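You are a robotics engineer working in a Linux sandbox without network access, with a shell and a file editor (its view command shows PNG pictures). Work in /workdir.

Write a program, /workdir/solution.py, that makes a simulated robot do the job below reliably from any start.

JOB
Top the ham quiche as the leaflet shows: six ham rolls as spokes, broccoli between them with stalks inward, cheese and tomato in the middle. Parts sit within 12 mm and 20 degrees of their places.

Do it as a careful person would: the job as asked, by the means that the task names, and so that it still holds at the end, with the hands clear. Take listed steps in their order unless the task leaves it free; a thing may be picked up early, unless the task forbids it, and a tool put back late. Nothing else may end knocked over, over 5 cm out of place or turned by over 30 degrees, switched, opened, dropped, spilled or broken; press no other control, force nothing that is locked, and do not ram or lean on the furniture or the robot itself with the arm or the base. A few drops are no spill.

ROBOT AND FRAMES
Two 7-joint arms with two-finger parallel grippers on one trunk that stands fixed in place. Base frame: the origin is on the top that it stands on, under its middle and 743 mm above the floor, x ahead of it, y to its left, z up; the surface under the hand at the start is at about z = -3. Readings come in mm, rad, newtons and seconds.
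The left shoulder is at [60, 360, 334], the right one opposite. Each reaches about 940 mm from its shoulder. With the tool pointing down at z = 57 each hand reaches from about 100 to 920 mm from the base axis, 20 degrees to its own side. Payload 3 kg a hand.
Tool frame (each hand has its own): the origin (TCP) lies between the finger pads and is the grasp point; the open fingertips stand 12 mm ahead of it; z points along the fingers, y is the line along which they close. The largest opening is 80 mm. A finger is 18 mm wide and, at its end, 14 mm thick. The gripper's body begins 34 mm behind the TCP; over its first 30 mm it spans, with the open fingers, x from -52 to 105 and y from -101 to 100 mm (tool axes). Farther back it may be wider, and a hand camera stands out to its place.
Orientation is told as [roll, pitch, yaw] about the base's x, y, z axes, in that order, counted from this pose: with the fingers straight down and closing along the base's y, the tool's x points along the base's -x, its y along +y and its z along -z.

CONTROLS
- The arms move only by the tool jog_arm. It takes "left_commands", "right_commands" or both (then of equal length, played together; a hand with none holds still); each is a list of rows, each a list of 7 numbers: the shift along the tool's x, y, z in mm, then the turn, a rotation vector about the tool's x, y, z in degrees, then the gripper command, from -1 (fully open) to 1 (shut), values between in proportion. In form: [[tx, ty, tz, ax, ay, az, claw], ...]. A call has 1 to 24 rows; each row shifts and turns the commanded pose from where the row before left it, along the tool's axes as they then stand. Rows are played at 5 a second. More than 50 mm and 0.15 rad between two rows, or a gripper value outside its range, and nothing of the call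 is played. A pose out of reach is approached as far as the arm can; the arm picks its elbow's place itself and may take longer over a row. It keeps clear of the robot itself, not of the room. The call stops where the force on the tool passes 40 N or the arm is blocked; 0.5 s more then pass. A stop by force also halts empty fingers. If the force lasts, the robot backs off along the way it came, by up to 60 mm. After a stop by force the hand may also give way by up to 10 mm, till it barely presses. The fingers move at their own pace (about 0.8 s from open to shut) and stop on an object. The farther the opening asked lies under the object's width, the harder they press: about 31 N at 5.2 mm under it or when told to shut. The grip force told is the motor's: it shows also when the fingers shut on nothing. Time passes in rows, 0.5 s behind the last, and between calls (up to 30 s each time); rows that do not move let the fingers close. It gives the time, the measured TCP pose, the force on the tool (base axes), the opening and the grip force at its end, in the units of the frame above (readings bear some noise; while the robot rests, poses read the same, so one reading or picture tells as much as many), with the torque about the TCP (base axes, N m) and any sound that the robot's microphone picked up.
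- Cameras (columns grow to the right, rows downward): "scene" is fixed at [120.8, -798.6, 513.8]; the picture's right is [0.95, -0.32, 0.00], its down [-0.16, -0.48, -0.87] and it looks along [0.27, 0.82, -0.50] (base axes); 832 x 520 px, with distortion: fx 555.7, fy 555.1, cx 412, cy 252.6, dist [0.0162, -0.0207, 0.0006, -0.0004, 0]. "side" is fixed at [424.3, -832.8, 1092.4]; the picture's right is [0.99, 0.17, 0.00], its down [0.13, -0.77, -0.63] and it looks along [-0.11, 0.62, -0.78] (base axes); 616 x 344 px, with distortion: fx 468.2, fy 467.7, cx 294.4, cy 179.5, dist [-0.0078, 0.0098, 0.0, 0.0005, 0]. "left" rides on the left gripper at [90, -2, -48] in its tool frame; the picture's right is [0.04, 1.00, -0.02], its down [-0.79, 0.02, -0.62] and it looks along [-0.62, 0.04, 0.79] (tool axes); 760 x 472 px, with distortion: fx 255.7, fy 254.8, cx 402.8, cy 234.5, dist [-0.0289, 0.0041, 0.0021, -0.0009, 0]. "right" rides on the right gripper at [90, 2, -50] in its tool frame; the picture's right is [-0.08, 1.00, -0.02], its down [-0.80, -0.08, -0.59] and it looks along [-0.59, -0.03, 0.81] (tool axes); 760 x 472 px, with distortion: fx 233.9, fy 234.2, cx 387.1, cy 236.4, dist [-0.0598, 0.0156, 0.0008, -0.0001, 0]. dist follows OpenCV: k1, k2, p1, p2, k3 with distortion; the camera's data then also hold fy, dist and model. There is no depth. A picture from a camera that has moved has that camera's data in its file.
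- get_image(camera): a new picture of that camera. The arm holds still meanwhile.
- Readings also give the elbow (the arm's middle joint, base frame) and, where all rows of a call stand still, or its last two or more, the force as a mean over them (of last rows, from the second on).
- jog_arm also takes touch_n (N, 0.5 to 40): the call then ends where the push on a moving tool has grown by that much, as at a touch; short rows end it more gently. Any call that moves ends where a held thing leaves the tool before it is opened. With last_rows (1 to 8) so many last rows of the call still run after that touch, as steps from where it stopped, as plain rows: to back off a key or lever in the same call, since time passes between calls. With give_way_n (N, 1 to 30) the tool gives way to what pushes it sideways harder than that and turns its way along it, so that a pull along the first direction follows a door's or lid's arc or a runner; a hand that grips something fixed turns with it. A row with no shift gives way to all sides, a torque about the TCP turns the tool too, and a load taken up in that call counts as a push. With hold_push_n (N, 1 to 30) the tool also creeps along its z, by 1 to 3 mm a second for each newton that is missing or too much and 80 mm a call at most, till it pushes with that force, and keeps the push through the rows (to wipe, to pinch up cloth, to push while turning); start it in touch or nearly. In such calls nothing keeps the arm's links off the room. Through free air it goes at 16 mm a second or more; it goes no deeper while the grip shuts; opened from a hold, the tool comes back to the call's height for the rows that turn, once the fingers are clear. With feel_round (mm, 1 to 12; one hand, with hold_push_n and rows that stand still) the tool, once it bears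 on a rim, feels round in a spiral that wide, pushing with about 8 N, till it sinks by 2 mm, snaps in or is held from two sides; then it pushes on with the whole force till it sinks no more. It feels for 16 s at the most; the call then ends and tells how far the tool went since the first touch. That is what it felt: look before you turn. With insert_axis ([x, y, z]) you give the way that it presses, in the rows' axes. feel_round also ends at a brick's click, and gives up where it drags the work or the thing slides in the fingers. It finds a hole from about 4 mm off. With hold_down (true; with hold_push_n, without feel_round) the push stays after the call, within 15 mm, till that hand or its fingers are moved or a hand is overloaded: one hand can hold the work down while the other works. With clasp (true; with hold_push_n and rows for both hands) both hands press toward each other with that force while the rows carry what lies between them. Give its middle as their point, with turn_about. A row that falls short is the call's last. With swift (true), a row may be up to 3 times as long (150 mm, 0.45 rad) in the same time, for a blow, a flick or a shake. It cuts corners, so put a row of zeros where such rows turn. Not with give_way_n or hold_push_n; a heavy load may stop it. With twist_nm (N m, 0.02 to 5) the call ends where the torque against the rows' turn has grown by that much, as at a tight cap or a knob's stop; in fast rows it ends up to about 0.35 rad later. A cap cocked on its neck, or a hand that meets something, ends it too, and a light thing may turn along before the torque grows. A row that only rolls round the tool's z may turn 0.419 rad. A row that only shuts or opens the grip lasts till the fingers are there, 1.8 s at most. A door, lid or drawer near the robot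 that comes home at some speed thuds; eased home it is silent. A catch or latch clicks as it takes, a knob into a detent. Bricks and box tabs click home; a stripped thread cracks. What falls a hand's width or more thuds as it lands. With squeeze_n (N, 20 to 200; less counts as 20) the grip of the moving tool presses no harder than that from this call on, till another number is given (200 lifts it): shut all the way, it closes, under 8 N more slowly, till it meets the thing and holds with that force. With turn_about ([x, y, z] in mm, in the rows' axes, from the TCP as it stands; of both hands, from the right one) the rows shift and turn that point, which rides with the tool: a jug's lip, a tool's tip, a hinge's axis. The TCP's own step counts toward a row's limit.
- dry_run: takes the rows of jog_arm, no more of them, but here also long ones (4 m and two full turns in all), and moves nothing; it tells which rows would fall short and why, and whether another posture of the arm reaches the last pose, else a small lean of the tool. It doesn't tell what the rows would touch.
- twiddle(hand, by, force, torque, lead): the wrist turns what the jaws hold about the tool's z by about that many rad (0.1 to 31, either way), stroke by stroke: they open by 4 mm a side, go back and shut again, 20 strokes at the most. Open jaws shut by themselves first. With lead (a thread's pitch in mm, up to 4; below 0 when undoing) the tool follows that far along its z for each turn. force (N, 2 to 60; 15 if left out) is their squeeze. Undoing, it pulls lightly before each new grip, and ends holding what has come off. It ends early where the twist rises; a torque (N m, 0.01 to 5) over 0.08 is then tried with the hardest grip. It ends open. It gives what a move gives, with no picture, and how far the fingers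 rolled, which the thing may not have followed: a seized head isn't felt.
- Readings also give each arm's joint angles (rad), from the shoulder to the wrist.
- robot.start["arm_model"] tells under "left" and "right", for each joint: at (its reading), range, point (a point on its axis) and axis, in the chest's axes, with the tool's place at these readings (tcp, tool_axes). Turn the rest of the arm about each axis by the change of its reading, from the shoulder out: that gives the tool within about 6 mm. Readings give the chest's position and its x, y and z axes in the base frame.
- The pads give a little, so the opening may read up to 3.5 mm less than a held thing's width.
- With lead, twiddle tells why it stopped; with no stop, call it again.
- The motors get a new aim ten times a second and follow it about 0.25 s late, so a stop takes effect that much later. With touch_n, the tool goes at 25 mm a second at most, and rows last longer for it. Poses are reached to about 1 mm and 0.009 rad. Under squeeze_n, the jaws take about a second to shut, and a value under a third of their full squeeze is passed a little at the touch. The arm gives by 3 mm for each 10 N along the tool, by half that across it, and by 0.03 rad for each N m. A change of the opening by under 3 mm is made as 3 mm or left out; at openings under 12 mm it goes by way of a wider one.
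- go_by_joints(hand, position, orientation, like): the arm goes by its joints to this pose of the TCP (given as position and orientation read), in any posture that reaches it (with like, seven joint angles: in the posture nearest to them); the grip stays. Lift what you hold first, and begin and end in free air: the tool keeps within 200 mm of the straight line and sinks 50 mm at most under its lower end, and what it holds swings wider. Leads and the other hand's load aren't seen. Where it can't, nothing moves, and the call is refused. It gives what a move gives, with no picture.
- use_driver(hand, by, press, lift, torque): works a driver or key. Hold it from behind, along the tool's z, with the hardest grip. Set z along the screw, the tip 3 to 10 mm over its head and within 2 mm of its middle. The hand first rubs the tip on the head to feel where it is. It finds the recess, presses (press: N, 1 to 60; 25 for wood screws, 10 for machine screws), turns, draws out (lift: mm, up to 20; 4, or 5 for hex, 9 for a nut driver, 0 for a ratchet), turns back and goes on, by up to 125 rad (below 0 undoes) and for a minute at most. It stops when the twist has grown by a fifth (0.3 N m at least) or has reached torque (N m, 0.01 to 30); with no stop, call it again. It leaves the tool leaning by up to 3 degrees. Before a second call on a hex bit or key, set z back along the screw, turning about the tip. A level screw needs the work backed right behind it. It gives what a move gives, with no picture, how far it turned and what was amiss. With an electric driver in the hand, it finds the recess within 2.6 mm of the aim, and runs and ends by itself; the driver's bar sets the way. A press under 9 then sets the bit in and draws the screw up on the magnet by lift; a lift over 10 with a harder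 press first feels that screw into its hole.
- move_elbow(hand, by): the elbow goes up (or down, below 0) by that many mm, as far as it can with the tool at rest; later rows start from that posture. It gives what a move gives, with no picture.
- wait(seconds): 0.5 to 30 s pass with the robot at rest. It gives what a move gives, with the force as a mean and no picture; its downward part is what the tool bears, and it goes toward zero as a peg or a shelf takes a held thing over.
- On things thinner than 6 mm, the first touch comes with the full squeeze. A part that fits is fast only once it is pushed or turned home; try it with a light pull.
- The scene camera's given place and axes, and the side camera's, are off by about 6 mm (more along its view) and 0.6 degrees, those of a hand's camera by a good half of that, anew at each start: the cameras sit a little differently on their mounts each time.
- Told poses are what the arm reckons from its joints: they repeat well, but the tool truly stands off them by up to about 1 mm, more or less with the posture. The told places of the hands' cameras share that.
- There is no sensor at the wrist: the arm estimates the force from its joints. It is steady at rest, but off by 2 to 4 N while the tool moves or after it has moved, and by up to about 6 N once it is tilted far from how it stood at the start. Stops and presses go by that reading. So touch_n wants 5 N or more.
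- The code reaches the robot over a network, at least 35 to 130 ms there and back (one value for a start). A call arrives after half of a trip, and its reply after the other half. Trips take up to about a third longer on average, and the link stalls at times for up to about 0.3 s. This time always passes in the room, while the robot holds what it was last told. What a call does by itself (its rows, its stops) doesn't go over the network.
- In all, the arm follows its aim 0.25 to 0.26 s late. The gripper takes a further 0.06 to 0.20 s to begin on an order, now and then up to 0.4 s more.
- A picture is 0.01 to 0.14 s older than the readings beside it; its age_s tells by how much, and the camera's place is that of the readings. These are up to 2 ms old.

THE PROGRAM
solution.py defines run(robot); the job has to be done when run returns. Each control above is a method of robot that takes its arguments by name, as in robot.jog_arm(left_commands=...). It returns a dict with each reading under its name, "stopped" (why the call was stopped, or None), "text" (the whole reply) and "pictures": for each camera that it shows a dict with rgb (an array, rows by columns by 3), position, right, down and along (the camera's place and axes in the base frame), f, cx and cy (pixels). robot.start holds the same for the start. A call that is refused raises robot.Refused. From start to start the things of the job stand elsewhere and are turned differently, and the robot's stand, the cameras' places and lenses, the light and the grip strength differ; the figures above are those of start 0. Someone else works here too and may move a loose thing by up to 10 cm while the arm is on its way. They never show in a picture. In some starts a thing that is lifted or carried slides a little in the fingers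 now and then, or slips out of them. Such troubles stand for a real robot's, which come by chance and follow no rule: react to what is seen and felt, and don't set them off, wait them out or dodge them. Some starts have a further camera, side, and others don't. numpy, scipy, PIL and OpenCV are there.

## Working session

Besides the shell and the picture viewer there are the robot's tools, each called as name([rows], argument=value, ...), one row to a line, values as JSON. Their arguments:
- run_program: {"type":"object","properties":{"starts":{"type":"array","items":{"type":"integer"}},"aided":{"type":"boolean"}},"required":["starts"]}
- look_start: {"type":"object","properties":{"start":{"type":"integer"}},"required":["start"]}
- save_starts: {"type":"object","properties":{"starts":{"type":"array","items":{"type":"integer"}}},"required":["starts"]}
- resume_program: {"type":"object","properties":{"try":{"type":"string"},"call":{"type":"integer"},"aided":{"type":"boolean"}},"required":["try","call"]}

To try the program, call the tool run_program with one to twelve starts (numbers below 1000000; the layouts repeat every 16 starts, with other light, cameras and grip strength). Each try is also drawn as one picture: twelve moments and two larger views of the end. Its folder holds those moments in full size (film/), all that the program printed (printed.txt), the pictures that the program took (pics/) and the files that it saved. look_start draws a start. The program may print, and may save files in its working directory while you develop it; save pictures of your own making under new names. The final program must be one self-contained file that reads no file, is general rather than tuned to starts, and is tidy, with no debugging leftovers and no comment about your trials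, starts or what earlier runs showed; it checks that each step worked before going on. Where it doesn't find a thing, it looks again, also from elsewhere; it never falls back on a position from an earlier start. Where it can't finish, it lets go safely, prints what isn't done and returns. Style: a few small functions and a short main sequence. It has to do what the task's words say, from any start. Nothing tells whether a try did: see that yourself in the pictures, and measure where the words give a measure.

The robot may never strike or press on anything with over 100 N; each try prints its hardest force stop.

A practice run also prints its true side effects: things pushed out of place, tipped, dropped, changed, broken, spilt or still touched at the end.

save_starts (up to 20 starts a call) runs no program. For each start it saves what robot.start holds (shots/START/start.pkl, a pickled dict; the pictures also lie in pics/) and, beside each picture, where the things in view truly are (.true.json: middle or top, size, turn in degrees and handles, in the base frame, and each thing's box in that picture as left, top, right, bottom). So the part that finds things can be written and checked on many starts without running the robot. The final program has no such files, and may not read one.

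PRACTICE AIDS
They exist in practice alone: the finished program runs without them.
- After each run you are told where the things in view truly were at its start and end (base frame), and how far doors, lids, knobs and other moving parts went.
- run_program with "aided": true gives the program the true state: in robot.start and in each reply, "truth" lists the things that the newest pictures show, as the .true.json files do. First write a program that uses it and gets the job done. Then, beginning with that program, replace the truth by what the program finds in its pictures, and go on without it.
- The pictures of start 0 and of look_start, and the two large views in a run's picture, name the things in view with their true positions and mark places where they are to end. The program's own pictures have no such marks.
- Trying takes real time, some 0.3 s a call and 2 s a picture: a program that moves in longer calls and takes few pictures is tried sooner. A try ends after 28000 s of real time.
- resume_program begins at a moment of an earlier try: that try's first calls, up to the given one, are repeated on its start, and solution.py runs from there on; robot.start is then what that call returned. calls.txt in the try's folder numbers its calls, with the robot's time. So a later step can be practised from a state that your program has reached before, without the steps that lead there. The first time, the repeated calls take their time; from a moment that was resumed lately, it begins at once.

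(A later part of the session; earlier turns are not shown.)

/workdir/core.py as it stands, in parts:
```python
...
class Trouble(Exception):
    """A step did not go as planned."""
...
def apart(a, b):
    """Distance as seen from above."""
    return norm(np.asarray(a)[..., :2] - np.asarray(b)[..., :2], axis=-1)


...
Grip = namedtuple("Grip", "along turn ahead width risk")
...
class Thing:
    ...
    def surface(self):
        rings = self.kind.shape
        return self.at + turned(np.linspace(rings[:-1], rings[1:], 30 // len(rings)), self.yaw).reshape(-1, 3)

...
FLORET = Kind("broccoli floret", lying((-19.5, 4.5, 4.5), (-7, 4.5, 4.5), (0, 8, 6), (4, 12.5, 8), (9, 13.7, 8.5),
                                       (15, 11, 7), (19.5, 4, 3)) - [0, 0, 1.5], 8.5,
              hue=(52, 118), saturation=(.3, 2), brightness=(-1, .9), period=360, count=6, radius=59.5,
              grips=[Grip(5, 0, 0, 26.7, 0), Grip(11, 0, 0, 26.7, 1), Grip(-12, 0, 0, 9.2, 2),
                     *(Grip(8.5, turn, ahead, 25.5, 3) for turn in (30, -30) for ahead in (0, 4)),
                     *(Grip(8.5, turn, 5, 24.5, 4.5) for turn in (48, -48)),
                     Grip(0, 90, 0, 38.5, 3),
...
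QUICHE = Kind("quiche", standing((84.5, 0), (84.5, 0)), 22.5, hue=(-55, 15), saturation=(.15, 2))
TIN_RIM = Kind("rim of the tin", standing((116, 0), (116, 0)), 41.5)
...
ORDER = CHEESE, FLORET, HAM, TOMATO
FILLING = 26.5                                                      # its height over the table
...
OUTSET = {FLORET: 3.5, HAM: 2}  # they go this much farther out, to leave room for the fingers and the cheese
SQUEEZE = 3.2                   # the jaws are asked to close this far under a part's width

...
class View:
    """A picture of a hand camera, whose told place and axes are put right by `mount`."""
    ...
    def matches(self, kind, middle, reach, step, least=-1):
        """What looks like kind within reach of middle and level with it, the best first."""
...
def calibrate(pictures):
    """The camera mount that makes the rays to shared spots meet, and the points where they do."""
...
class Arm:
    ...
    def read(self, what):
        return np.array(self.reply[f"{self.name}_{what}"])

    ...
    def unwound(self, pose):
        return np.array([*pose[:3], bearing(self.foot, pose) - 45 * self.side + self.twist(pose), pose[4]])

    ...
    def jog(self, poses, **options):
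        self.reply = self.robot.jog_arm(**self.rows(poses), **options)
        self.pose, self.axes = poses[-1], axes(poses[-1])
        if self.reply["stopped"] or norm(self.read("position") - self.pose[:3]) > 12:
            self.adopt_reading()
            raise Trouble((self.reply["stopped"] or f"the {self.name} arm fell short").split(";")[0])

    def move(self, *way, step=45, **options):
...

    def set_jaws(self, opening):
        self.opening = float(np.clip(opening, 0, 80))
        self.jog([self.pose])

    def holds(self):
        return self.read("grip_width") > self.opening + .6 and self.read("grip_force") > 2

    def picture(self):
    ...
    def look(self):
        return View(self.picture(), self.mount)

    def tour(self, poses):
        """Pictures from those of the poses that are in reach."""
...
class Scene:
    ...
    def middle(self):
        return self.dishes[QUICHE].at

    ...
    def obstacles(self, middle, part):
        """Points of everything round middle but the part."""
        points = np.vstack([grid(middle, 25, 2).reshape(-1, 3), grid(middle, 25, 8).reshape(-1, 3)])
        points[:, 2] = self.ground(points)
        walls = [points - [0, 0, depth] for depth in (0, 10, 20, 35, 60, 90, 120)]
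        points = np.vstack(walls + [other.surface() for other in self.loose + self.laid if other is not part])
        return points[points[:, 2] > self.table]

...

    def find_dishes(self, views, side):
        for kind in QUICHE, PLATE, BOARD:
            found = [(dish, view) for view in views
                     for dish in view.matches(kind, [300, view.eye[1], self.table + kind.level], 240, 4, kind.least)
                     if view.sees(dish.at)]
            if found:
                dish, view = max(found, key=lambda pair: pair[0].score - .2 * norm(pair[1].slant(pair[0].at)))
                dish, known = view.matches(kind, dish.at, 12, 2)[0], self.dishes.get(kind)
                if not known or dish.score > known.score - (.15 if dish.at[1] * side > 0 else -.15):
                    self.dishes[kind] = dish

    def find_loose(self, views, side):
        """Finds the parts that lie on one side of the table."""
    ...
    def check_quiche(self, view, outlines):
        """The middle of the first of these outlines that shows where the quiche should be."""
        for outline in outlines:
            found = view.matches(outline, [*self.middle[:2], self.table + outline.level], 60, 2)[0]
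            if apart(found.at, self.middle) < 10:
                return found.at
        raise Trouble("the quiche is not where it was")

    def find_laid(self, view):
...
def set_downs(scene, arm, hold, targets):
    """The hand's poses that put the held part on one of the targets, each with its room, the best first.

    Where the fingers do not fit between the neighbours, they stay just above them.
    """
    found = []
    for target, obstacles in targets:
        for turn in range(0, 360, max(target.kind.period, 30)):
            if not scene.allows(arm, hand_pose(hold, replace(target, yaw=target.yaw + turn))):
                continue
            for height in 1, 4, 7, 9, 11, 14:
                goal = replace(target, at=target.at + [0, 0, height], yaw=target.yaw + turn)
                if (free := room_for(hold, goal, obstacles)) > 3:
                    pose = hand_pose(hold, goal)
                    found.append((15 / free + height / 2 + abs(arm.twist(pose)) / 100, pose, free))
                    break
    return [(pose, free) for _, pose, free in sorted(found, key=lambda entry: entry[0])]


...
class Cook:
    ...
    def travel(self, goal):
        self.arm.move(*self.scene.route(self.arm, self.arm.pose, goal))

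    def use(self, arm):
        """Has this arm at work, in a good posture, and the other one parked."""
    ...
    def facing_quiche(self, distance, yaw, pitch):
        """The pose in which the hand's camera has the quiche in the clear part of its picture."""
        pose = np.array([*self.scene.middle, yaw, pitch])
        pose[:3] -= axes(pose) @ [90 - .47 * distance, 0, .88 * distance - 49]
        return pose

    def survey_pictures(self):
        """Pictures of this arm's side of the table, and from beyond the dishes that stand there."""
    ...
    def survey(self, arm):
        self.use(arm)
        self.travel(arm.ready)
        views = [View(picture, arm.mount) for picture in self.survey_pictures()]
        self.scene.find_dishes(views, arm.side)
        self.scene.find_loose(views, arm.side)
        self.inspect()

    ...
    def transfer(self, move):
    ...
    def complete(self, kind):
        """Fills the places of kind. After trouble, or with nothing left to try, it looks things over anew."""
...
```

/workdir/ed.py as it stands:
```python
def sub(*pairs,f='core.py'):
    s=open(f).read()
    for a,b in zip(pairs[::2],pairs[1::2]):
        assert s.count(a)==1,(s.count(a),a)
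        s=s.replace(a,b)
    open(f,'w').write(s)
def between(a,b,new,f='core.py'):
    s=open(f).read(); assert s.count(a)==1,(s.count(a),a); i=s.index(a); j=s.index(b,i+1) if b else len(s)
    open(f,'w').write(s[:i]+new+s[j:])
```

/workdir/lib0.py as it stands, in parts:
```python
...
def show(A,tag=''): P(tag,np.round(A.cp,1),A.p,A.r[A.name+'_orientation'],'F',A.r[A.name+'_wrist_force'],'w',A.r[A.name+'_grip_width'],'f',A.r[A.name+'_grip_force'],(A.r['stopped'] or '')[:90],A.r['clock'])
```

```bash
cd /workdir && sed -n 640,900p core.py; cat devtail.py; cat ed.py; cat lg.sh
```

```text
            if arm.reaches([*way, *scene.route(arm, pick, place), place]):
                return Move(part, hold, pick_room, place, place_room)
            out_of_reach.add(posture)
    return None


# ---------------------------------------------------------------- the job

# x, y toward the arm's own side, pitch
SURVEY = ((340, 280, 8), (340, 480, 8), (230, 560, 28), (260, 450, 30),
          (260, 240, 30), (250, 120, 34), (270, -30, 28), (340, 70, 8))


class Cook:
    def __init__(self, robot):
        self.arms = [Arm(robot, name) for name in FEET]
        self.arm = None     # the one at work; the other is parked
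        self.scene = Scene()
        self.stale = []     # the arms whose sides need a new survey
        self.plate_stands = []

    def travel(self, goal):
        self.arm.move(*self.scene.route(self.arm, self.arm.pose, goal))

    def use(self, arm):
        """Has this arm at work, in a good posture, and the other one parked."""
        if self.arm and abs(self.arm.read("joint angles")[2]) > .6:
            self.travel(self.arm.home)
            self.arm.straighten(self.arm.home)
        if self.arm and arm is not self.arm:
            self.travel(self.arm.ready)
            self.arm.move(self.arm.parked)
        if arm and arm is not self.arm:
            arm.straighten(arm.ready)
        self.arm = arm

    def arm_beside(self, point):
        return min(self.arms, key=lambda arm: apart(point, arm.foot))

    def nearest_arms(self, point):
        return sorted(self.arms, key=lambda arm: apart(point, arm.foot) - 150 * (arm is self.arm))

    def facing_quiche(self, distance, yaw, pitch):
        """The pose in which the hand's camera has the quiche in the clear part of its picture."""
        pose = np.array([*self.scene.middle, yaw, pitch])
        pose[:3] -= axes(pose) @ [90 - .47 * distance, 0, .88 * distance - 49]
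        return pose

    def survey_pictures(self):
        """Pictures of this arm's side of the table, and from beyond the dishes that stand there."""
        arm, scene = self.arm, self.scene
        arm.opening = 80
        pictures = arm.tour([x, y * arm.side, 320, 0, pitch] for x, y, pitch in SURVEY)
        scene.find_dishes([View(picture, arm.mount) for picture in pictures], arm.side)
        dishes = sorted((dish.at for dish in scene.dishes.values() if dish.at[1] * arm.side > 0),
                        key=lambda at: abs(at[1]))
        return pictures + arm.tour([x + 80, y + aside * arm.side, 320, 0, 0]
                                   for x, y, _ in dishes for aside in (-70, 70))

    def set_up(self):
        """Calibrates both hands' cameras and finds the table's height, the dishes, the parts and the leaflet."""
        scene, heights, views = self.scene, [], {}
        for arm in self.arms:
            arm.move([*arm.pose[:2], 400, 0, 0])
        for arm in self.arms:
            arm.move(arm.ready, arm.parked)
        for arm in self.arms:
            self.use(arm)
            pictures = self.survey_pictures()
            if QUICHE not in scene.dishes:
                raise Trouble("no quiche in sight")
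            ahead = [[330, scene.middle[1] + y * arm.side, 330, 0, -25] for y in (-120, -20, 80)]
            about = [self.facing_quiche(distance, -yaw * arm.side, pitch)
                     for distance, yaw, pitch in ((230, -50, 0), (200, 100, 0), (260, 170, 5), (210, 0, 27))]
            arm.mount, points = calibrate(pictures + arm.tour(ahead + about))
            heights.append(np.median(points[apart(points, scene.middle) < 70, 2]) + 1 - FILLING)
            scene.tall = np.vstack([scene.tall, points[(points[:, 2] > 60) & (points[:, 0] > 150)]])
            views[arm] = [View(picture, arm.mount) for picture in pictures]
        scene.table = np.mean(heights)
        scene.tall = scene.tall[cKDTree(scene.tall).query_ball_point(scene.tall, 25, return_length=True) > 4]
        for arm in self.arms:
            scene.find_dishes(views[arm], arm.side)
            scene.find_loose(views[arm], arm.side)
        self.inspect()

    def survey(self, arm):
        self.use(arm)
        self.travel(arm.ready)
        views = [View(picture, arm.mount) for picture in self.survey_pictures()]
        self.scene.find_dishes(views, arm.side)
        self.scene.find_loose(views, arm.side)
        self.inspect()

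    def inspect(self):
        self.travel(self.facing_quiche(210, 0, 27))
        self.arm.set_jaws(80)
        self.scene.find_laid(self.arm.look())

    def let_go(self, gap):
        if self.arm.holds():
            self.arm.set_jaws(self.arm.read("grip_width") + 1 + gap)
        self.arm.move(self.scene.above(self.arm.pose), step=12)

    def pick(self, move):
        """Looks at the part from close by and takes hold of it."""
        arm, width = self.arm, move.hold.grip.width
        arm.opening = width + np.clip(move.pick_room, 5, 14)
        self.travel(hand_pose(move.hold, move.part))
        part = arm.look().refit(move.part)
        if part.score < .62 * move.part.score or not part.near(move.part, 7, 15):
            raise Trouble(f"the {part.kind.name} is not where it was")
        part.at = (part.at + move.part.at) / 2
        arm.lower(hand_pose(move.hold, part), slack=2.5)
        for opening in width - SQUEEZE, width - 2 * SQUEEZE:
            arm.set_jaws(opening)
            if arm.holds():
                return
        raise Trouble(f"the fingers missed the {part.kind.name}")

    def put(self, move):
        """Carries the held part over and lowers it; if that fails, takes it back."""
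        arm, scene, origin = self.arm, self.scene, self.arm.pose
        try:
            arm.move(scene.above(origin), step=15)
            self.travel(move.place)
            if apart(move.place, scene.middle) < 100:
                if apart(arm.look().matches(QUICHE, scene.middle, 60, 2)[0].at, scene.middle) > 12:
                    raise Trouble("the quiche is not where it was")
            if not arm.holds():
                raise Trouble(f"the {move.part.kind.name} slipped out")
            arm.lower(move.place, slack=9)
        except Trouble:
            if arm.holds():
                self.travel(origin)
                arm.lower(origin, slack=30)
            raise

    def transfer(self, move):
        self.arm.failed.append(move.hold)
        self.stale = [self.arm_beside(move.part.at)]
        try:
            self.pick(move)
            self.scene.sighted = [part for part in self.scene.sighted if part is not move.part]
            self.put(move)
            self.arm.failed = []
        finally:
            self.let_go(np.clip(move.place_room, 4, 10))

    def find_move(self, parts, targets_for, most_risk=np.inf):
        for part in parts:
            for arm in self.nearest_arms(part.at):
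                if not self.scene.covered(part) and (options := holds(self.scene, arm, part, most_risk)):
                    self.use(arm)
                    if move := plan(self.scene, arm, part, options, targets_for(part)):
                        return move
        return None

    def slide_plate(self):
        """Pushes the plate a little way from inside, to lay bare what is under its rim."""
        scene, plate = self.scene, self.scene.dishes[PLATE]
        self.plate_stands.append(plate.at)
        for goal, arm, pitch, flip in product(scene.plate_goals(self.plate_stands), self.nearest_arms(plate.at),
                                              (0, 15, 30), (0, 180)):
            way = bearing(plate.at, goal)
            start, end = (np.array([*(at + turned([out, 0, 0], way))[:2], scene.table + 27, way + flip, pitch])
                          for at, out in ((plate.at, 65), (goal, 89)))
            if not (scene.allows(arm, start) and scene.allows(arm, end)):
                continue
            self.use(arm)
            if arm.reaches([*scene.route(arm, arm.pose, start), start, end]):
                self.stale, arm.opening = [self.arm_beside(plate.at)], 40
                self.travel(start)
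                arm.lower(start, slack=0)
                arm.move(end, step=4, touch_n=9)
                arm.move(end + .1 * (start - end))
                return True
        return False

    def step(self, kind):
        """One step toward filling the places of kind. False if none is left to try."""
        scene, parts, places = self.scene, self.scene.spare(kind), self.scene.open_places(kind)
        if move := self.find_move(parts, lambda _: places, 7.5) or self.find_move(parts, lambda _: places):
            self.transfer(move)
            self.inspect()
            self.stale = []
        elif move := self.find_move(parts, scene.resting_spots):
            self.transfer(move)
            self.stale = [self.arm_beside(move.place)]
        return bool(move) or (kind is FLORET and PLATE in scene.dishes and self.slide_plate())

    def complete(self, kind):
        """Fills the places of kind. After trouble, or with nothing left to try, it looks things over anew."""
        stuck = False
        for _ in range(3 * kind.count + 7):
            try:
                while self.stale:
                    self.survey(self.stale.pop(0))
                if not self.scene.open_places(kind):
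                    return True
                if self.step(kind):
                    stuck = False
                elif stuck:
                    break
                else:
                    stuck, self.stale = True, self.nearest_arms(self.arm.foot)
            except (Trouble, self.arm.robot.Refused) as trouble:
                print(f"{kind.name}: {trouble}; looking again")
                self.stale = self.stale or [self.arm_beside(self.scene.middle)]
        return not self.scene.open_places(kind)


def run(robot):
    cook = Cook(robot)
    try:
        cook.set_up()
        for kind in ORDER + ORDER:
            if not cook.complete(kind):
                raise Trouble(f"a {kind.name} could not be put in its place")
        print("The quiche is topped.")
    except (Trouble, robot.Refused) as trouble:
        print(f"Not done: {trouble}")
    cook.use(None)


# ======== development logging only ========
import pickle as _pk, time as _time, traceback as _tb
_log=open('log.txt','w'); _dry=open('dry.txt','w'); _SN={}; _D=[]; _S={'truth':None,'clock':0,'tag':''}
def P(*a): print('%5.0f'%_S['clock'],*a,file=_log,flush=True)
def print_(*a): P('PRINT',*a)
def _r(x,n=1): return np.round(np.array(x,float),n).tolist()
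def _t(p): return '%s%s%.0f(%.2f)'%('B' if p.kind is BOARD else p.kind.name[0],str(_r(p.at)).replace(' ',''),p.yaw,p.score)
def _wrap(c,n,before=None,after=None):
    f=getattr(c,n)
    def g(*a,**k):
        if before: before(*a,**k)
        try: r=f(*a,**k)
        except Trouble as e:
            if not hasattr(e,'seen'): e.seen=1; P('TROUBLE in',n,str(e)[:70],(_r(a[1][-1],0),_r(a[0].pose,0),_r(a[0].read('joint angles'),2),a[0].reply['text'].split('elbow')[-1].split('\n')[1][:200]) if 'short' in str(e) else '')
            raise
        if after: after(r,*a,**k)
        return r
    setattr(c,n,g)
class _Robot:
    def __init__(s,r): s.r=r; s.start=r.start; s.Refused=r.Refused; s.dry=0; s.n=0
    def __getattr__(s,n):
        def call(**k):
            r=getattr(s.r,n)(**k); s.n+=1; _S['clock']=r.get('clock',_S['clock']) or _S['clock']; _S['n']=s.n
            if n=='dry_run':
                s.dry+=1; _S['dry']=r['text']
                if 'every row is in reach' not in r['text']: print(s.n,len(list(k.values())[0]),_S.get('way'),r['text'][:400].replace('\n',' '),file=_dry,flush=True)
            if n=='get_image':
                _S['truth']=r.get('truth'); p=dict(r['pictures'][k['camera']]); p['rgb']=cv2.imencode('.jpg',p['rgb'],[cv2.IMWRITE_JPEG_QUALITY,97,cv2.IMWRITE_JPEG_SAMPLING_FACTOR,cv2.IMWRITE_JPEG_SAMPLING_FACTOR_444])[1]
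                _D.append(dict(arm=k['camera'],tag=_S['tag'],pic=p,truth=_S['truth'],clock=_S['clock']))
            if n=='jog_arm' and 'sound' in r['text'].lower(): P('SOUND',[l for l in r['text'].split('\n') if 'sound' in l.lower()])
            return r
        return call
def _tag(t): return lambda *a,**k:_S.update(tag=t)
def _laid(r,sc,v):
    o=[]
    for p in sc.laid:
        q=min(sc.places(p.kind),key=lambda q:apart(q.at,p.at)); e=turned(p.at-q.at,-q.yaw)
        o.append('%s%.0f:%.1f,%.1f,%.0f(%.2f)'%(p.kind.name[0],q.yaw,e[0],e[1],wrap(p.yaw-q.yaw,p.kind.period),p.score))
    P('laid',_r(sc.middle[:2]),*o)
_wrap(Cook,'survey_pictures',_tag('survey'),lambda *a:_S.update(tag='calib')); _wrap(Cook,'inspect',_tag('inspect')); _wrap(Cook,'put',_tag('put'))
_wrap(Cook,'pick',lambda c,m:(_S.update(tag='pick'),P('MOVE call',_S['n'],c.arm.name,_t(m.part),tuple(m.hold.grip)[:3],m.hold[1:],'room %.1f'%m.pick_room,'->',_r(m.place,0),'room %.1f'%m.place_room)),
      lambda r,c,m:P('  grip',c.arm.opening,c.arm.read('grip_width'),c.arm.read('grip_force')))
_wrap(Scene,'find_laid',None,_laid)
_wrap(Scene,'find_loose',None,lambda r,sc,v,side:P('loose',side,*[_t(p) for p in list(sc.dishes.values())+sc.loose if p.at[1]*side>0]))
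_wrap(Arm,'lower',None,lambda r,a,pose,**k:P('  low',_r(pose),'err',_r(a.read('position')-pose[:3]),'F',_r(a.read('wrist_force')),'w',a.read('grip_width'),a.read('grip_force'),'J',_r(a.read('joint angles'))))
_wrap(Arm,'straighten',lambda a,p:_S.update(j=(_r(a.read('joint angles')),_S['clock'])),lambda r,a,p:P('  straight',*_S['j'],_r(a.read('joint angles')),a.reply['stopped'])); _wrap(Arm,'jog'); _wrap(Cook,'slide_plate',lambda *a:P('SLIDE call',_S['n']),lambda r,*a:P('slid',r))
_wrap(Cook,'set_up',None,lambda r,c:P('set up call',_S['n'],'table %.1f'%c.scene.table,'tall',len(c.scene.tall),[_r(a.mount) for a in c.arms]))
def _snap(c,*a):
    sc=c.scene; f=lambda L:[(p.kind.name,p.at.tolist(),float(p.yaw),float(p.score)) for p in L]
    _SN[_S.get('n',0)]=dict(dishes=f(sc.dishes.values()),loose=f(sc.loose),laid=f(sc.laid),phase=float(sc.phase),arm=c.arm.name,opening=c.arm.opening)
_wrap(Cook,'step',_snap)
_wrap(Arm,'reaches',lambda a,w:_S.update(way=(a.name,_r(w[min(8,len(w)-1)],0),_r(w[-1],0))))
_plan=plan
def plan(scene,arm,part,options,targets):
    d=arm.robot.dry; t=_time.process_time(); m=_plan(scene,arm,part,options,targets)
    if not m or arm.robot.dry-d>4: P('plan',arm.name,_t(part),len(targets),'targets',bool(m),arm.robot.dry-d,'dry runs %.0fs'%(_time.process_time()-t),'' if m else _S['dry'][:160])
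    return m
_run=run; _init=Cook.__init__
def _keep(c,r): _init(c,r); _S['cook']=c
Cook.__init__=_keep
def run(robot):
    t=_time.time()
    try: _run(_Robot(robot))
    except Exception: P(_tb.format_exc()); raise
    finally:
        c=_S['cook']; P('END real %.0fs cpu %.0fs'%(_time.time()-t,_time.process_time()))
        _pk.dump(dict(D=_D,mount={a.name:a.mount for a in c.arms},table=c.scene.table,tall=c.scene.tall,snaps=_SN),open('dev.pkl','wb'))
def sub(*pairs,f='core.py'):
    s=open(f).read()
    for a,b in zip(pairs[::2],pairs[1::2]):
        assert s.count(a)==1,(s.count(a),a)
        s=s.replace(a,b)
    open(f,'w').write(s)
def between(a,b,new,f='core.py'):
    s=open(f).read(); assert s.count(a)==1,(s.count(a),a); i=s.index(a); j=s.index(b,i+1) if b else len(s)
    open(f,'w').write(s[:i]+new+s[j:])
#!/bin/bash
# lg.sh run : short log
grep "^ *[0-9]\|Error\|File" runs/$1/log.txt | grep -v "^ *[0-9]* *low\|  grip \|laid\|loose\|straight" | sed -E 's/stopped in (row [0-9]+) \(.*\): the force on the tool/\1/; s/\.0\b//g; s/, /,/g' | cut -c1-${2:-170}; grep laid runs/$1/log.txt | tail -1 | sed -E 's/\([0-9.]*\)//g'
```

```bash
cd /workdir && ls runs | tail -12; cat runs/021*/log.txt | grep " low " | sed -E 's/.* w ([0-9.]+) ([0-9.-]+) J.*/\1 \2/' | sort -k2 -n | awk '{printf "%s/%s ", $1,$2}' | cut -c1-2500; echo; echo; cat runs/021*/log.txt | grep " grip " | awk '{printf "%.1f:%s/%s ", $3,$4,$5}' | tr ' ' '\n' | sort -n | tr '\n' ' '; echo; cat runs/023*/printed.txt | cut -c1-200 | head -40
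```

```text
019_start2
019_start3
020_start2
021_start1
021_start11
021_start12
021_start2
021_start3
021_start9
022_start11
023_start25
023_start9
14.1/0.0 19.8/0.0 20.2/0.0 22.3/0.0 22.7/0.0 22.9/0.0 23.2/0.0 27.4/0.0 27.6/0.0 27.8/0.0 28.6/0.0 29.2/0.0 29.8/0.0 29.8/0.0 29.8/0.0 30.0/0.0 30.4/0.0 30.6/0.0 30.7/0.0 31.1/0.0 31.4/0.0 31.7/0.0 31.8/0.0 31.9/0.0 32.2/0.0 32.2/0.0 32.2/0.0 32.2/0.0 32.2/0.0 32.3/0.0 32.3/0.0 32.3/0.0 32.5/0.0 32.5/0.0 32.5/0.0 32.5/0.0 32.6/0.0 32.6/0.0 32.6/0.0 32.6/0.0 32.6/0.0 32.6/0.0 32.8/0.0 32.8/0.0 32.8/0.0 32.9/0.0 32.9/0.0 32.9/0.0 32.9/0.0 32.9/0.0 32.9/0.0 32.9/0.0 33.0/0.0 33.0/0.0 33.0/0.0 33.8/0.0 34.8/0.0 35.6/0.0 37.6/0.0 38.0/0.0 39.6/0.0 40.0/0.0 40.0/0.0 40.0/0.0 40.9/0.0 41.0/0.0 41.0/0.0 41.9/0.0 42.0/0.0 42.4/0.0 43.5/0.0 56.0/0.0 56.0/0.0 15.3/0.1 21.8/0.1 21.8/0.1 22.9/0.1 24.6/0.1 24.8/0.1 25.0/0.1 26.0/0.1 27.6/0.1 27.7/0.1 27.9/0.1 28.1/0.1 28.3/0.1 28.6/0.1 29.4/0.1 30.7/0.1 31.0/0.1 31.3/0.1 31.4/0.1 31.5/0.1 31.7/0.1 31.8/0.1 31.8/0.1 31.9/0.1 32.0/0.1 32.0/0.1 32.0/0.1 32.2/0.1 32.2/0.1 32.2/0.1 32.2/0.1 32.2/0.1 32.2/0.1 32.3/0.1 32.3/0.1 32.3/0.1 32.3/0.1 32.3/0.1 32.3/0.1 32.5/0.1 32.6/0.1 32.6/0.1 32.6/0.1 32.8/0.1 32.8/0.1 32.8/0.1 32.9/0.1 32.9/0.1 32.9/0.1 32.9/0.1 32.9/0.1 33.0/0.1 33.2/0.1 33.7/0.1 35.3/0.1 35.6/0.1 35.8/0.1 38.1/0.1 38.5/0.1 38.9/0.1 40.9/0.1 40.9/0.1 41.0/0.1 41.0/0.1 41.1/0.1 41.6/0.1 41.6/0.1 41.8/0.1 41.8/0.1 41.9/0.1 42.0/0.1 42.0/0.1 44.5/0.1 46.9/0.1 53.0/0.1 55.9/0.1 56.0/0.1 56.0/0.1 28.9/0.2 32.5/0.2 32.6/0.2 32.6/0.2 32.8/0.2 41.0/0.2 41.0/3.1 23.7/4.6 37.3/5.3 37.1/5.4 22.9/5.9 17.8/6.1 17.6/6.6 27.4/6.7 7.7/6.7 17.4/6.8 25.9/6.9 41.1/6.9 17.6/7.0 17.6/7.0 17.8/7.0 17.8/7.0 25.9/7.0 17.4/7.1 17.8/7.1 17.8/7.1 17.8/7.1 17.8/7.1 8.0/7.1 17.6/7.2 17.8/7.2 17.8/7.2 25.1/7.2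 26.8/7.2 17.6/7.3 17.8/7.3 17.8/7.3 25.9/7.5 25.9/7.5 17.5/7.6 17.6/7.6 26.3/7.6 37.0/7.6 19.2/7.7 25.9/7.7 26.0/7.7 8.0/7.7 17.6/7.8 17.6/7.8 17.8/7.8 17.4/7.9 17.6/7.9 17.7/7.9 25.6/7.9 26.3/7.9 26.3/8.0 26.8/8.0 17.7/8.1 17.5/8.2 17.6/8.3 17.6/8.3 17.7/8.3 25.6/8.3 26.9/8.3 41.0/8.3 17.5/8.4 17.6/8.4 17.6/8.4 17.6/8.4 26.0/8.4 17.4/8.5 17.6/8.5 25.9/8.5 26.0/8.5 27.2/8.5 17.6/8.6 17.6/8.6 27.4/8.6 17.4/8.7 17.8/8.7 27.2/8.7 41.0/8.7 17.4/8.8 17.6/8.8 17.8/8.8 17.8/8.8 27.0/8.8 17.6/8.9 26.9/8.9 41.1/8.9 17.3/9.0 17.6/9.0 17.6/9.1 17.8/9.1 17.6/9.2 17.8/9.2 25.9/9.2 17.3/9.3 17.3/9.4 17.5/9.6 17.5/9.6 17.6/9.6 25.9/9.6 25.9/9.7 17.6/9.9 22.4/9.9 25.6/9.9 25.7/10.0 17.3/10.1 17.8/10.1 17.5/10.2 25.6/10.3 17.2/10.4 17.6/10.5 25.9/10.5 17.6/10.6 17.6/10.6 40.6/10.6 17.6/10.8 26.6/10.8 17.6/10.9 17.6/10.9 26.6/11.1 17.6/11.2 17.6/11.3 1


6.0:10.0/15.9 6.0:7.3/26.3 6.0:7.4/24.8 6.0:7.7/13.7 6.0:7.7/15.0 6.0:7.7/15.3 6.0:7.7/7.1 6.0:7.9/15.0 6.0:8.0/7.3 6.0:8.0/8.0 6.0:8.1/17.4 15.3:17.2/11.5 15.3:17.2/11.8 15.3:17.2/12.4 15.3:17.2/12.6 15.3:17.2/12.7 15.3:17.2/13.5 15.3:17.2/14.7 15.3:17.2/9.8 15.3:17.3/10.1 15.3:17.3/12.2 15.3:17.3/13.6 15.3:17.3/13.9 15.3:17.3/14.1 15.3:17.3/14.2 15.3:17.3/8.8 15.3:17.3/9.0 15.3:17.3/9.1 15.3:17.4/7.2 15.3:17.4/8.0 15.3:17.5/7.6 15.3:17.5/7.8 15.3:17.5/9.4 15.3:17.5/9.4 15.3:17.6/10.0 15.3:17.6/10.2 15.3:17.6/10.4 15.3:17.6/10.5 15.3:17.6/10.5 15.3:17.6/10.6 15.3:17.6/10.6 15.3:17.6/10.7 15.3:17.6/10.7 15.3:17.6/10.8 15.3:17.6/11.1 15.3:17.6/6.5 15.3:17.6/7.2 15.3:17.6/7.9 15.3:17.6/8.0 15.3:17.6/8.0 15.3:17.6/8.1 15.3:17.6/8.2 15.3:17.6/8.2 15.3:17.6/8.3 15.3:17.6/8.5 15.3:17.6/8.5 15.3:17.6/8.6 15.3:17.6/8.6 15.3:17.6/8.6 15.3:17.6/8.8 15.3:17.6/9.0 15.3:17.6/9.2 15.3:17.6/9.4 15.3:17.6/9.5 15.3:17.6/9.5 15.3:17.6/9.5 15.3:17.6/9.6 15.3:17.6/9.9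 15.3:17.7/7.6 15.3:17.7/7.8 15.3:17.7/7.8 15.3:17.7/8.1 15.3:17.7/8.1 15.3:17.7/8.2 15.3:17.7/8.3 15.3:17.7/8.5 15.3:17.7/8.7 15.3:17.7/8.8 15.3:17.8/6.4 15.3:17.8/6.9 15.3:17.8/7.0 15.3:17.8/7.1 15.3:17.8/7.1 15.3:17.8/7.1 15.3:17.8/7.3 15.3:17.8/7.5 15.3:17.8/7.5 15.3:17.8/7.6 15.3:17.8/7.7 15.3:17.8/7.9 15.3:17.8/8.4 15.3:17.8/8.5 15.3:17.8/8.8 15.3:17.8/9.1 15.3:17.8/9.3 15.3:17.8/9.5 15.3:17.8/9.6 15.3:17.8/9.6 18.1:19.2/8.3 19.1:22.4/10.4 21.3:23.0/6.0 22.3:23.7/3.8 22.3:23.9/3.6 23.5:25.1/7.4 23.5:25.3/13.4 23.5:25.3/13.6 23.5:25.4/12.0 23.5:25.4/14.0 23.5:25.6/10.3 23.5:25.6/10.6 23.5:25.6/8.3 23.5:25.6/9.0 23.5:25.7/10.3 23.5:25.9/10.6 23.5:25.9/7.2 23.5:25.9/7.2 23.5:25.9/7.4 23.5:25.9/7.9 23.5:25.9/8.4 23.5:25.9/8.8 23.5:25.9/9.2 23.5:25.9/9.7 23.5:26.0/8.3 23.5:26.0/8.5 23.5:26.0/9.0 23.5:26.1/10.1 23.5:26.3/8.1 23.5:26.3/8.2 23.5:26.4/7.9 24.8:26.4/12.6 24.8:26.6/10.4 24.8:26.6/11.1 24.8:26.6/13.5 24.8:26.6/14.2 24.8:26.6/14.7 24.8:26.8/7.2 24.8:26.8/8.0 24.8:26.9/8.5 24.8:26.9/9.1 24.8:27.0/9.1 24.8:27.2/8.7 24.8:27.2/9.2 24.8:27.4/7.3 24.8:27.4/9.1 35.3:37.0/7.5 35.3:37.1/6.0 35.3:37.4/5.5 39.0:40.6/10.6 39.0:41.0/4.0 39.0:41.0/8.4 39.0:41.0/8.7 39.0:41.1/7.1 39.0:41.1/8.2 
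(5, 0, 0) 23.5:25.4/11 23.5:25.4/12 25.7:26.2/7 0.0:25.1/18 0.0:25.1/18
(-12, 0, 0) 6.0:7.0/20 6.0:6.6/23 8.2:9.0/0 0.0:6.1/20 0.0:5.8/20
(0, 90, 0) 35.3:36.5/10 35.3:36.6/7 37.5:37.8/2 0.0:35.4/18 0.0:35.5/16
(8.5, 30, 0) 21.3:19.0/29 21.3:21.1/1 23.5:24.2/0 0.0:19.2/18 0.0:19.0/18
Traceback (most recent call last):
  File "solution.py", line 868, in run
    pose=hand_pose(Hold(g,180,0,2.5),p); a.opening=g.width+10; a.move(pose+[0,0,50,0,0]); a.lower(pose,3); o=[]
                                                                                          ~~~~~~~^^^^^^^^
  File "solution.py", line 379, in lower
    self.move(pose + lag, step=2, touch_n=5)
    ~~~~~~~~~^^^^^^^^^^^^^^^^^^^^^^^^^^^^^^^
  File "solution.py", line 364, in move
    self.jog(poses[first:first + 24], **options)
    ~~~~~~~~^^^^^^^^^^^^^^^^^^^^^^^^^^^^^^^^^^^^
  File "solution.py", line 354, in jog
    raise Trouble((self.reply["stopped"] or f"the {self.name} arm fell short").split(";")[0])
<run_path>.Trouble: stopped in row 13 (left hand): the force on the tool changed by as much as was asked
(5, 0, 0) 23.5:25.6/11 23.5:25.6/12 25.7:26.2/7 0.0:25.3/17 0.0:25.3/17
(-12, 0, 0) 6.0:7.9/10 6.0:7.6/24 8.2:7.6/21 0.0:7.6/21 0.0:7.3/26
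(0, 90, 0) 35.3:36.5/8 35.3:36.2/9 37.5:37.4/0 0.0:34.6/18 0.0:34.6/18
(8.5, 30, 0) 21.3:23.2/12 21.3:23.2/10 23.5:24.2/4 0.0:22.4/17 0.0:22.2/18
Traceback (most recent call last):
  File "solution.py", line 868, in run
    pose=hand_pose(Hold(g,180,0,2.5),p); a.opening=g.width+10; a.move(pose+[0,0,50,0,0]); a.lower(pose,3); o=[]
                                                                                          ~~~~~~~^^^^^^^^
  File "solution.py", line 379, in lower
    self.move(pose + lag, step=2, touch_n=5)
    ~~~~~~~~~^^^^^^^^^^^^^^^^^^^^^^^^^^^^^^^
  File "solution.py", line 364, in move
    self.jog(poses[first:first + 24], **options)
    ~~~~~~~~^^^^^^^^^^^^^^^^^^^^^^^^^^^^^^^^^^^^
  File "solution.py", line 354, in jog
```

```bash
cd /workdir && cp core.py core_021.py && cat > e_a.py <<'EOF'
from ed import *
sub('''Grip(-12, 0, 0, 9.2, 2),
                     *(Grip(8.5, turn, ahead, 25.5, 3) for turn in (30, -30) for ahead in (0, 4)),
                     *(Grip(8.5, turn, 5, 24.5, 4.5) for turn in (48, -48)),''',
'''Grip(-12, 0, 0, 9.2, 3),
                     *(Grip(8.5, turn, ahead, 25.5, 4) for turn in (30, -30) for ahead in (0, 4)),
                     *(Grip(8.5, turn, 5, 24.5, 6.5) for turn in (48, -48)),''',
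'''SQUEEZE = 3.2                   # the jaws are asked to close this far under a part's width''',
'''SQUEEZE = 3.2                   # the jaws are asked to close this far under a soft part's width''',
'''    def set_jaws(self, opening):
        self.opening = float(np.clip(opening, 0, 80))
        self.jog([self.pose])

    def holds(self):
        return self.read("grip_width") > self.opening + .6 and self.read("grip_force") > 2
''',
'''    def set_jaws(self, opening, **options):
        self.opening = float(np.clip(opening, 0, 80))
        self.jog([self.pose], **options)

    def holds(self):
        return self.read("grip_width") > 3 and self.read("grip_force") > 1.5

    def pinch(self, width, soft):
        """Whether the jaws closed on something of this width. A soft part would not bear even the lowest squeeze_n."""
        for opening in (width - SQUEEZE, width - 2 * SQUEEZE) if soft else (0,):
            self.set_jaws(opening, squeeze_n=200 if soft else 20)
            if self.holds():
                return abs(self.read("grip_width") + 2 - width) < 4
        return False
''',
'''        points = np.vstack(walls + [other.surface() for other in self.loose + self.laid if other is not part])
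''',
'''        parts = [other.surface() + [0, 0, 2.5] for other in self.loose + self.laid if other is not part]
        points = np.vstack(walls + parts)
''',
'for height in 1, 4, 7, 9, 11, 14:','for height in 1, 4, 7, 10, 13, 15:',
'''        for opening in width - SQUEEZE, width - 2 * SQUEEZE:
            arm.set_jaws(opening)
            if arm.holds():
                return
        raise Trouble(f"the fingers missed the {part.kind.name}")
''',
'''        if not arm.pinch(width, soft=part.kind is not FLORET):
            raise Trouble(f"the fingers got no proper hold of the {part.kind.name}")
''',
'''                if apart(arm.look().matches(QUICHE, scene.middle, 60, 2)[0].at, scene.middle) > 12:
                    raise Trouble("the quiche is not where it was")
''',
'''                scene.check_quiche(arm.look(), [TIN_RIM, QUICHE])
''')
between('    def set_up(self):','    def survey(self, arm):','''    def calibrate_camera(self, pictures):
        """Adds pictures of the quiche and of what stands behind it. Returns the points that all of them show."""
        arm = self.arm
        behind = [[330, self.scene.middle[1] + y * arm.side, 330, 0, -25] for y in (-120, -20, 80)]
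        about = [self.facing_quiche(distance, -yaw * arm.side, pitch)
                 for distance, yaw, pitch in ((230, -50, 0), (200, 100, 0), (260, 170, 5), (210, 0, 27))]
        arm.mount, points = calibrate(pictures + arm.tour(behind + about))
        return points

    def set_up(self):
        """Calibrates both hands' cameras and finds the table's height, the dishes, the parts and the leaflet."""
        scene, pictures, clouds = self.scene, {}, {}
        for arm in self.arms:
            arm.move([*arm.pose[:2], 400, 0, 0])
        for arm in self.arms:
            arm.move(arm.ready, arm.parked)
        for arm in 2 * self.arms:
            if arm not in clouds:
                self.use(arm)
                pictures[arm] = self.survey_pictures()
                if QUICHE in scene.dishes:
                    clouds[arm] = self.calibrate_camera(pictures[arm])
        if len(clouds) < 2:
            raise Trouble("no quiche in sight")
        scene.take_heights(list(clouds.values()))
        for arm in self.arms:
            scene.take_stock([View(picture, arm.mount) for picture in pictures[arm]], arm.side)

''')
sub('''        views = [View(picture, arm.mount) for picture in self.survey_pictures()]
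        self.scene.find_dishes(views, arm.side)
        self.scene.find_loose(views, arm.side)
        self.inspect()

    def inspect(self):
        self.travel(self.facing_quiche(210, 0, 27))
        self.arm.set_jaws(80)
        self.scene.find_laid(self.arm.look())
''','''        self.scene.take_stock([View(picture, arm.mount) for picture in self.survey_pictures()], arm.side)

    def inspect(self):
        pose = self.facing_quiche(210, 0, 27)
        if norm(self.arm.pose - self.arm.unwound(pose)) > 5:
            self.travel(pose)
            self.arm.set_jaws(80)
        self.scene.find_laid(self.arm.look())
''',
'''    def find_dishes(self, views, side):''','''    def take_heights(self, clouds):
        """Finds the table's height and the tall things from the points that each camera saw."""
        self.table = np.mean([np.median(cloud[apart(cloud, self.middle) < 70, 2]) for cloud in clouds]) + 1 - FILLING
        tall = np.vstack([cloud[(cloud[:, 2] > 60) & (cloud[:, 0] > 150)] for cloud in clouds])
        self.tall = tall[cKDTree(tall).query_ball_point(tall, 25, return_length=True) > 4]

    def take_stock(self, views, side):
        self.find_dishes(views, side)
        self.find_loose(views, side)

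    def find_dishes(self, views, side):''',
'''            self.transfer(move)
            self.inspect()
            self.stale = []
''','''            self.transfer(move)
            self.stale = []
''',
'''                    self.survey(self.stale.pop(0))
''','''                    self.survey(self.stale.pop(0))
                self.inspect()
''')
between('def run(robot):',None,'''def top_quiche(cook):
    try:
        cook.set_up()
        for kind in 2 * ORDER:  # the second round puts right what was nudged in the first
            if not cook.complete(kind):
                raise Trouble(f"a {kind.name} could not be put in its place")
    finally:
        cook.use(None)


def run(robot):
    try:
        top_quiche(Cook(robot))
        print("The quiche is topped.")
    except (Trouble, robot.Refused) as trouble:
        print(f"Not done: {trouble}")
''')
EOF
python e_a.py && cat core.py devtail.py > solution.py && python -c "import solution" && echo ok
```

```text
ok
```

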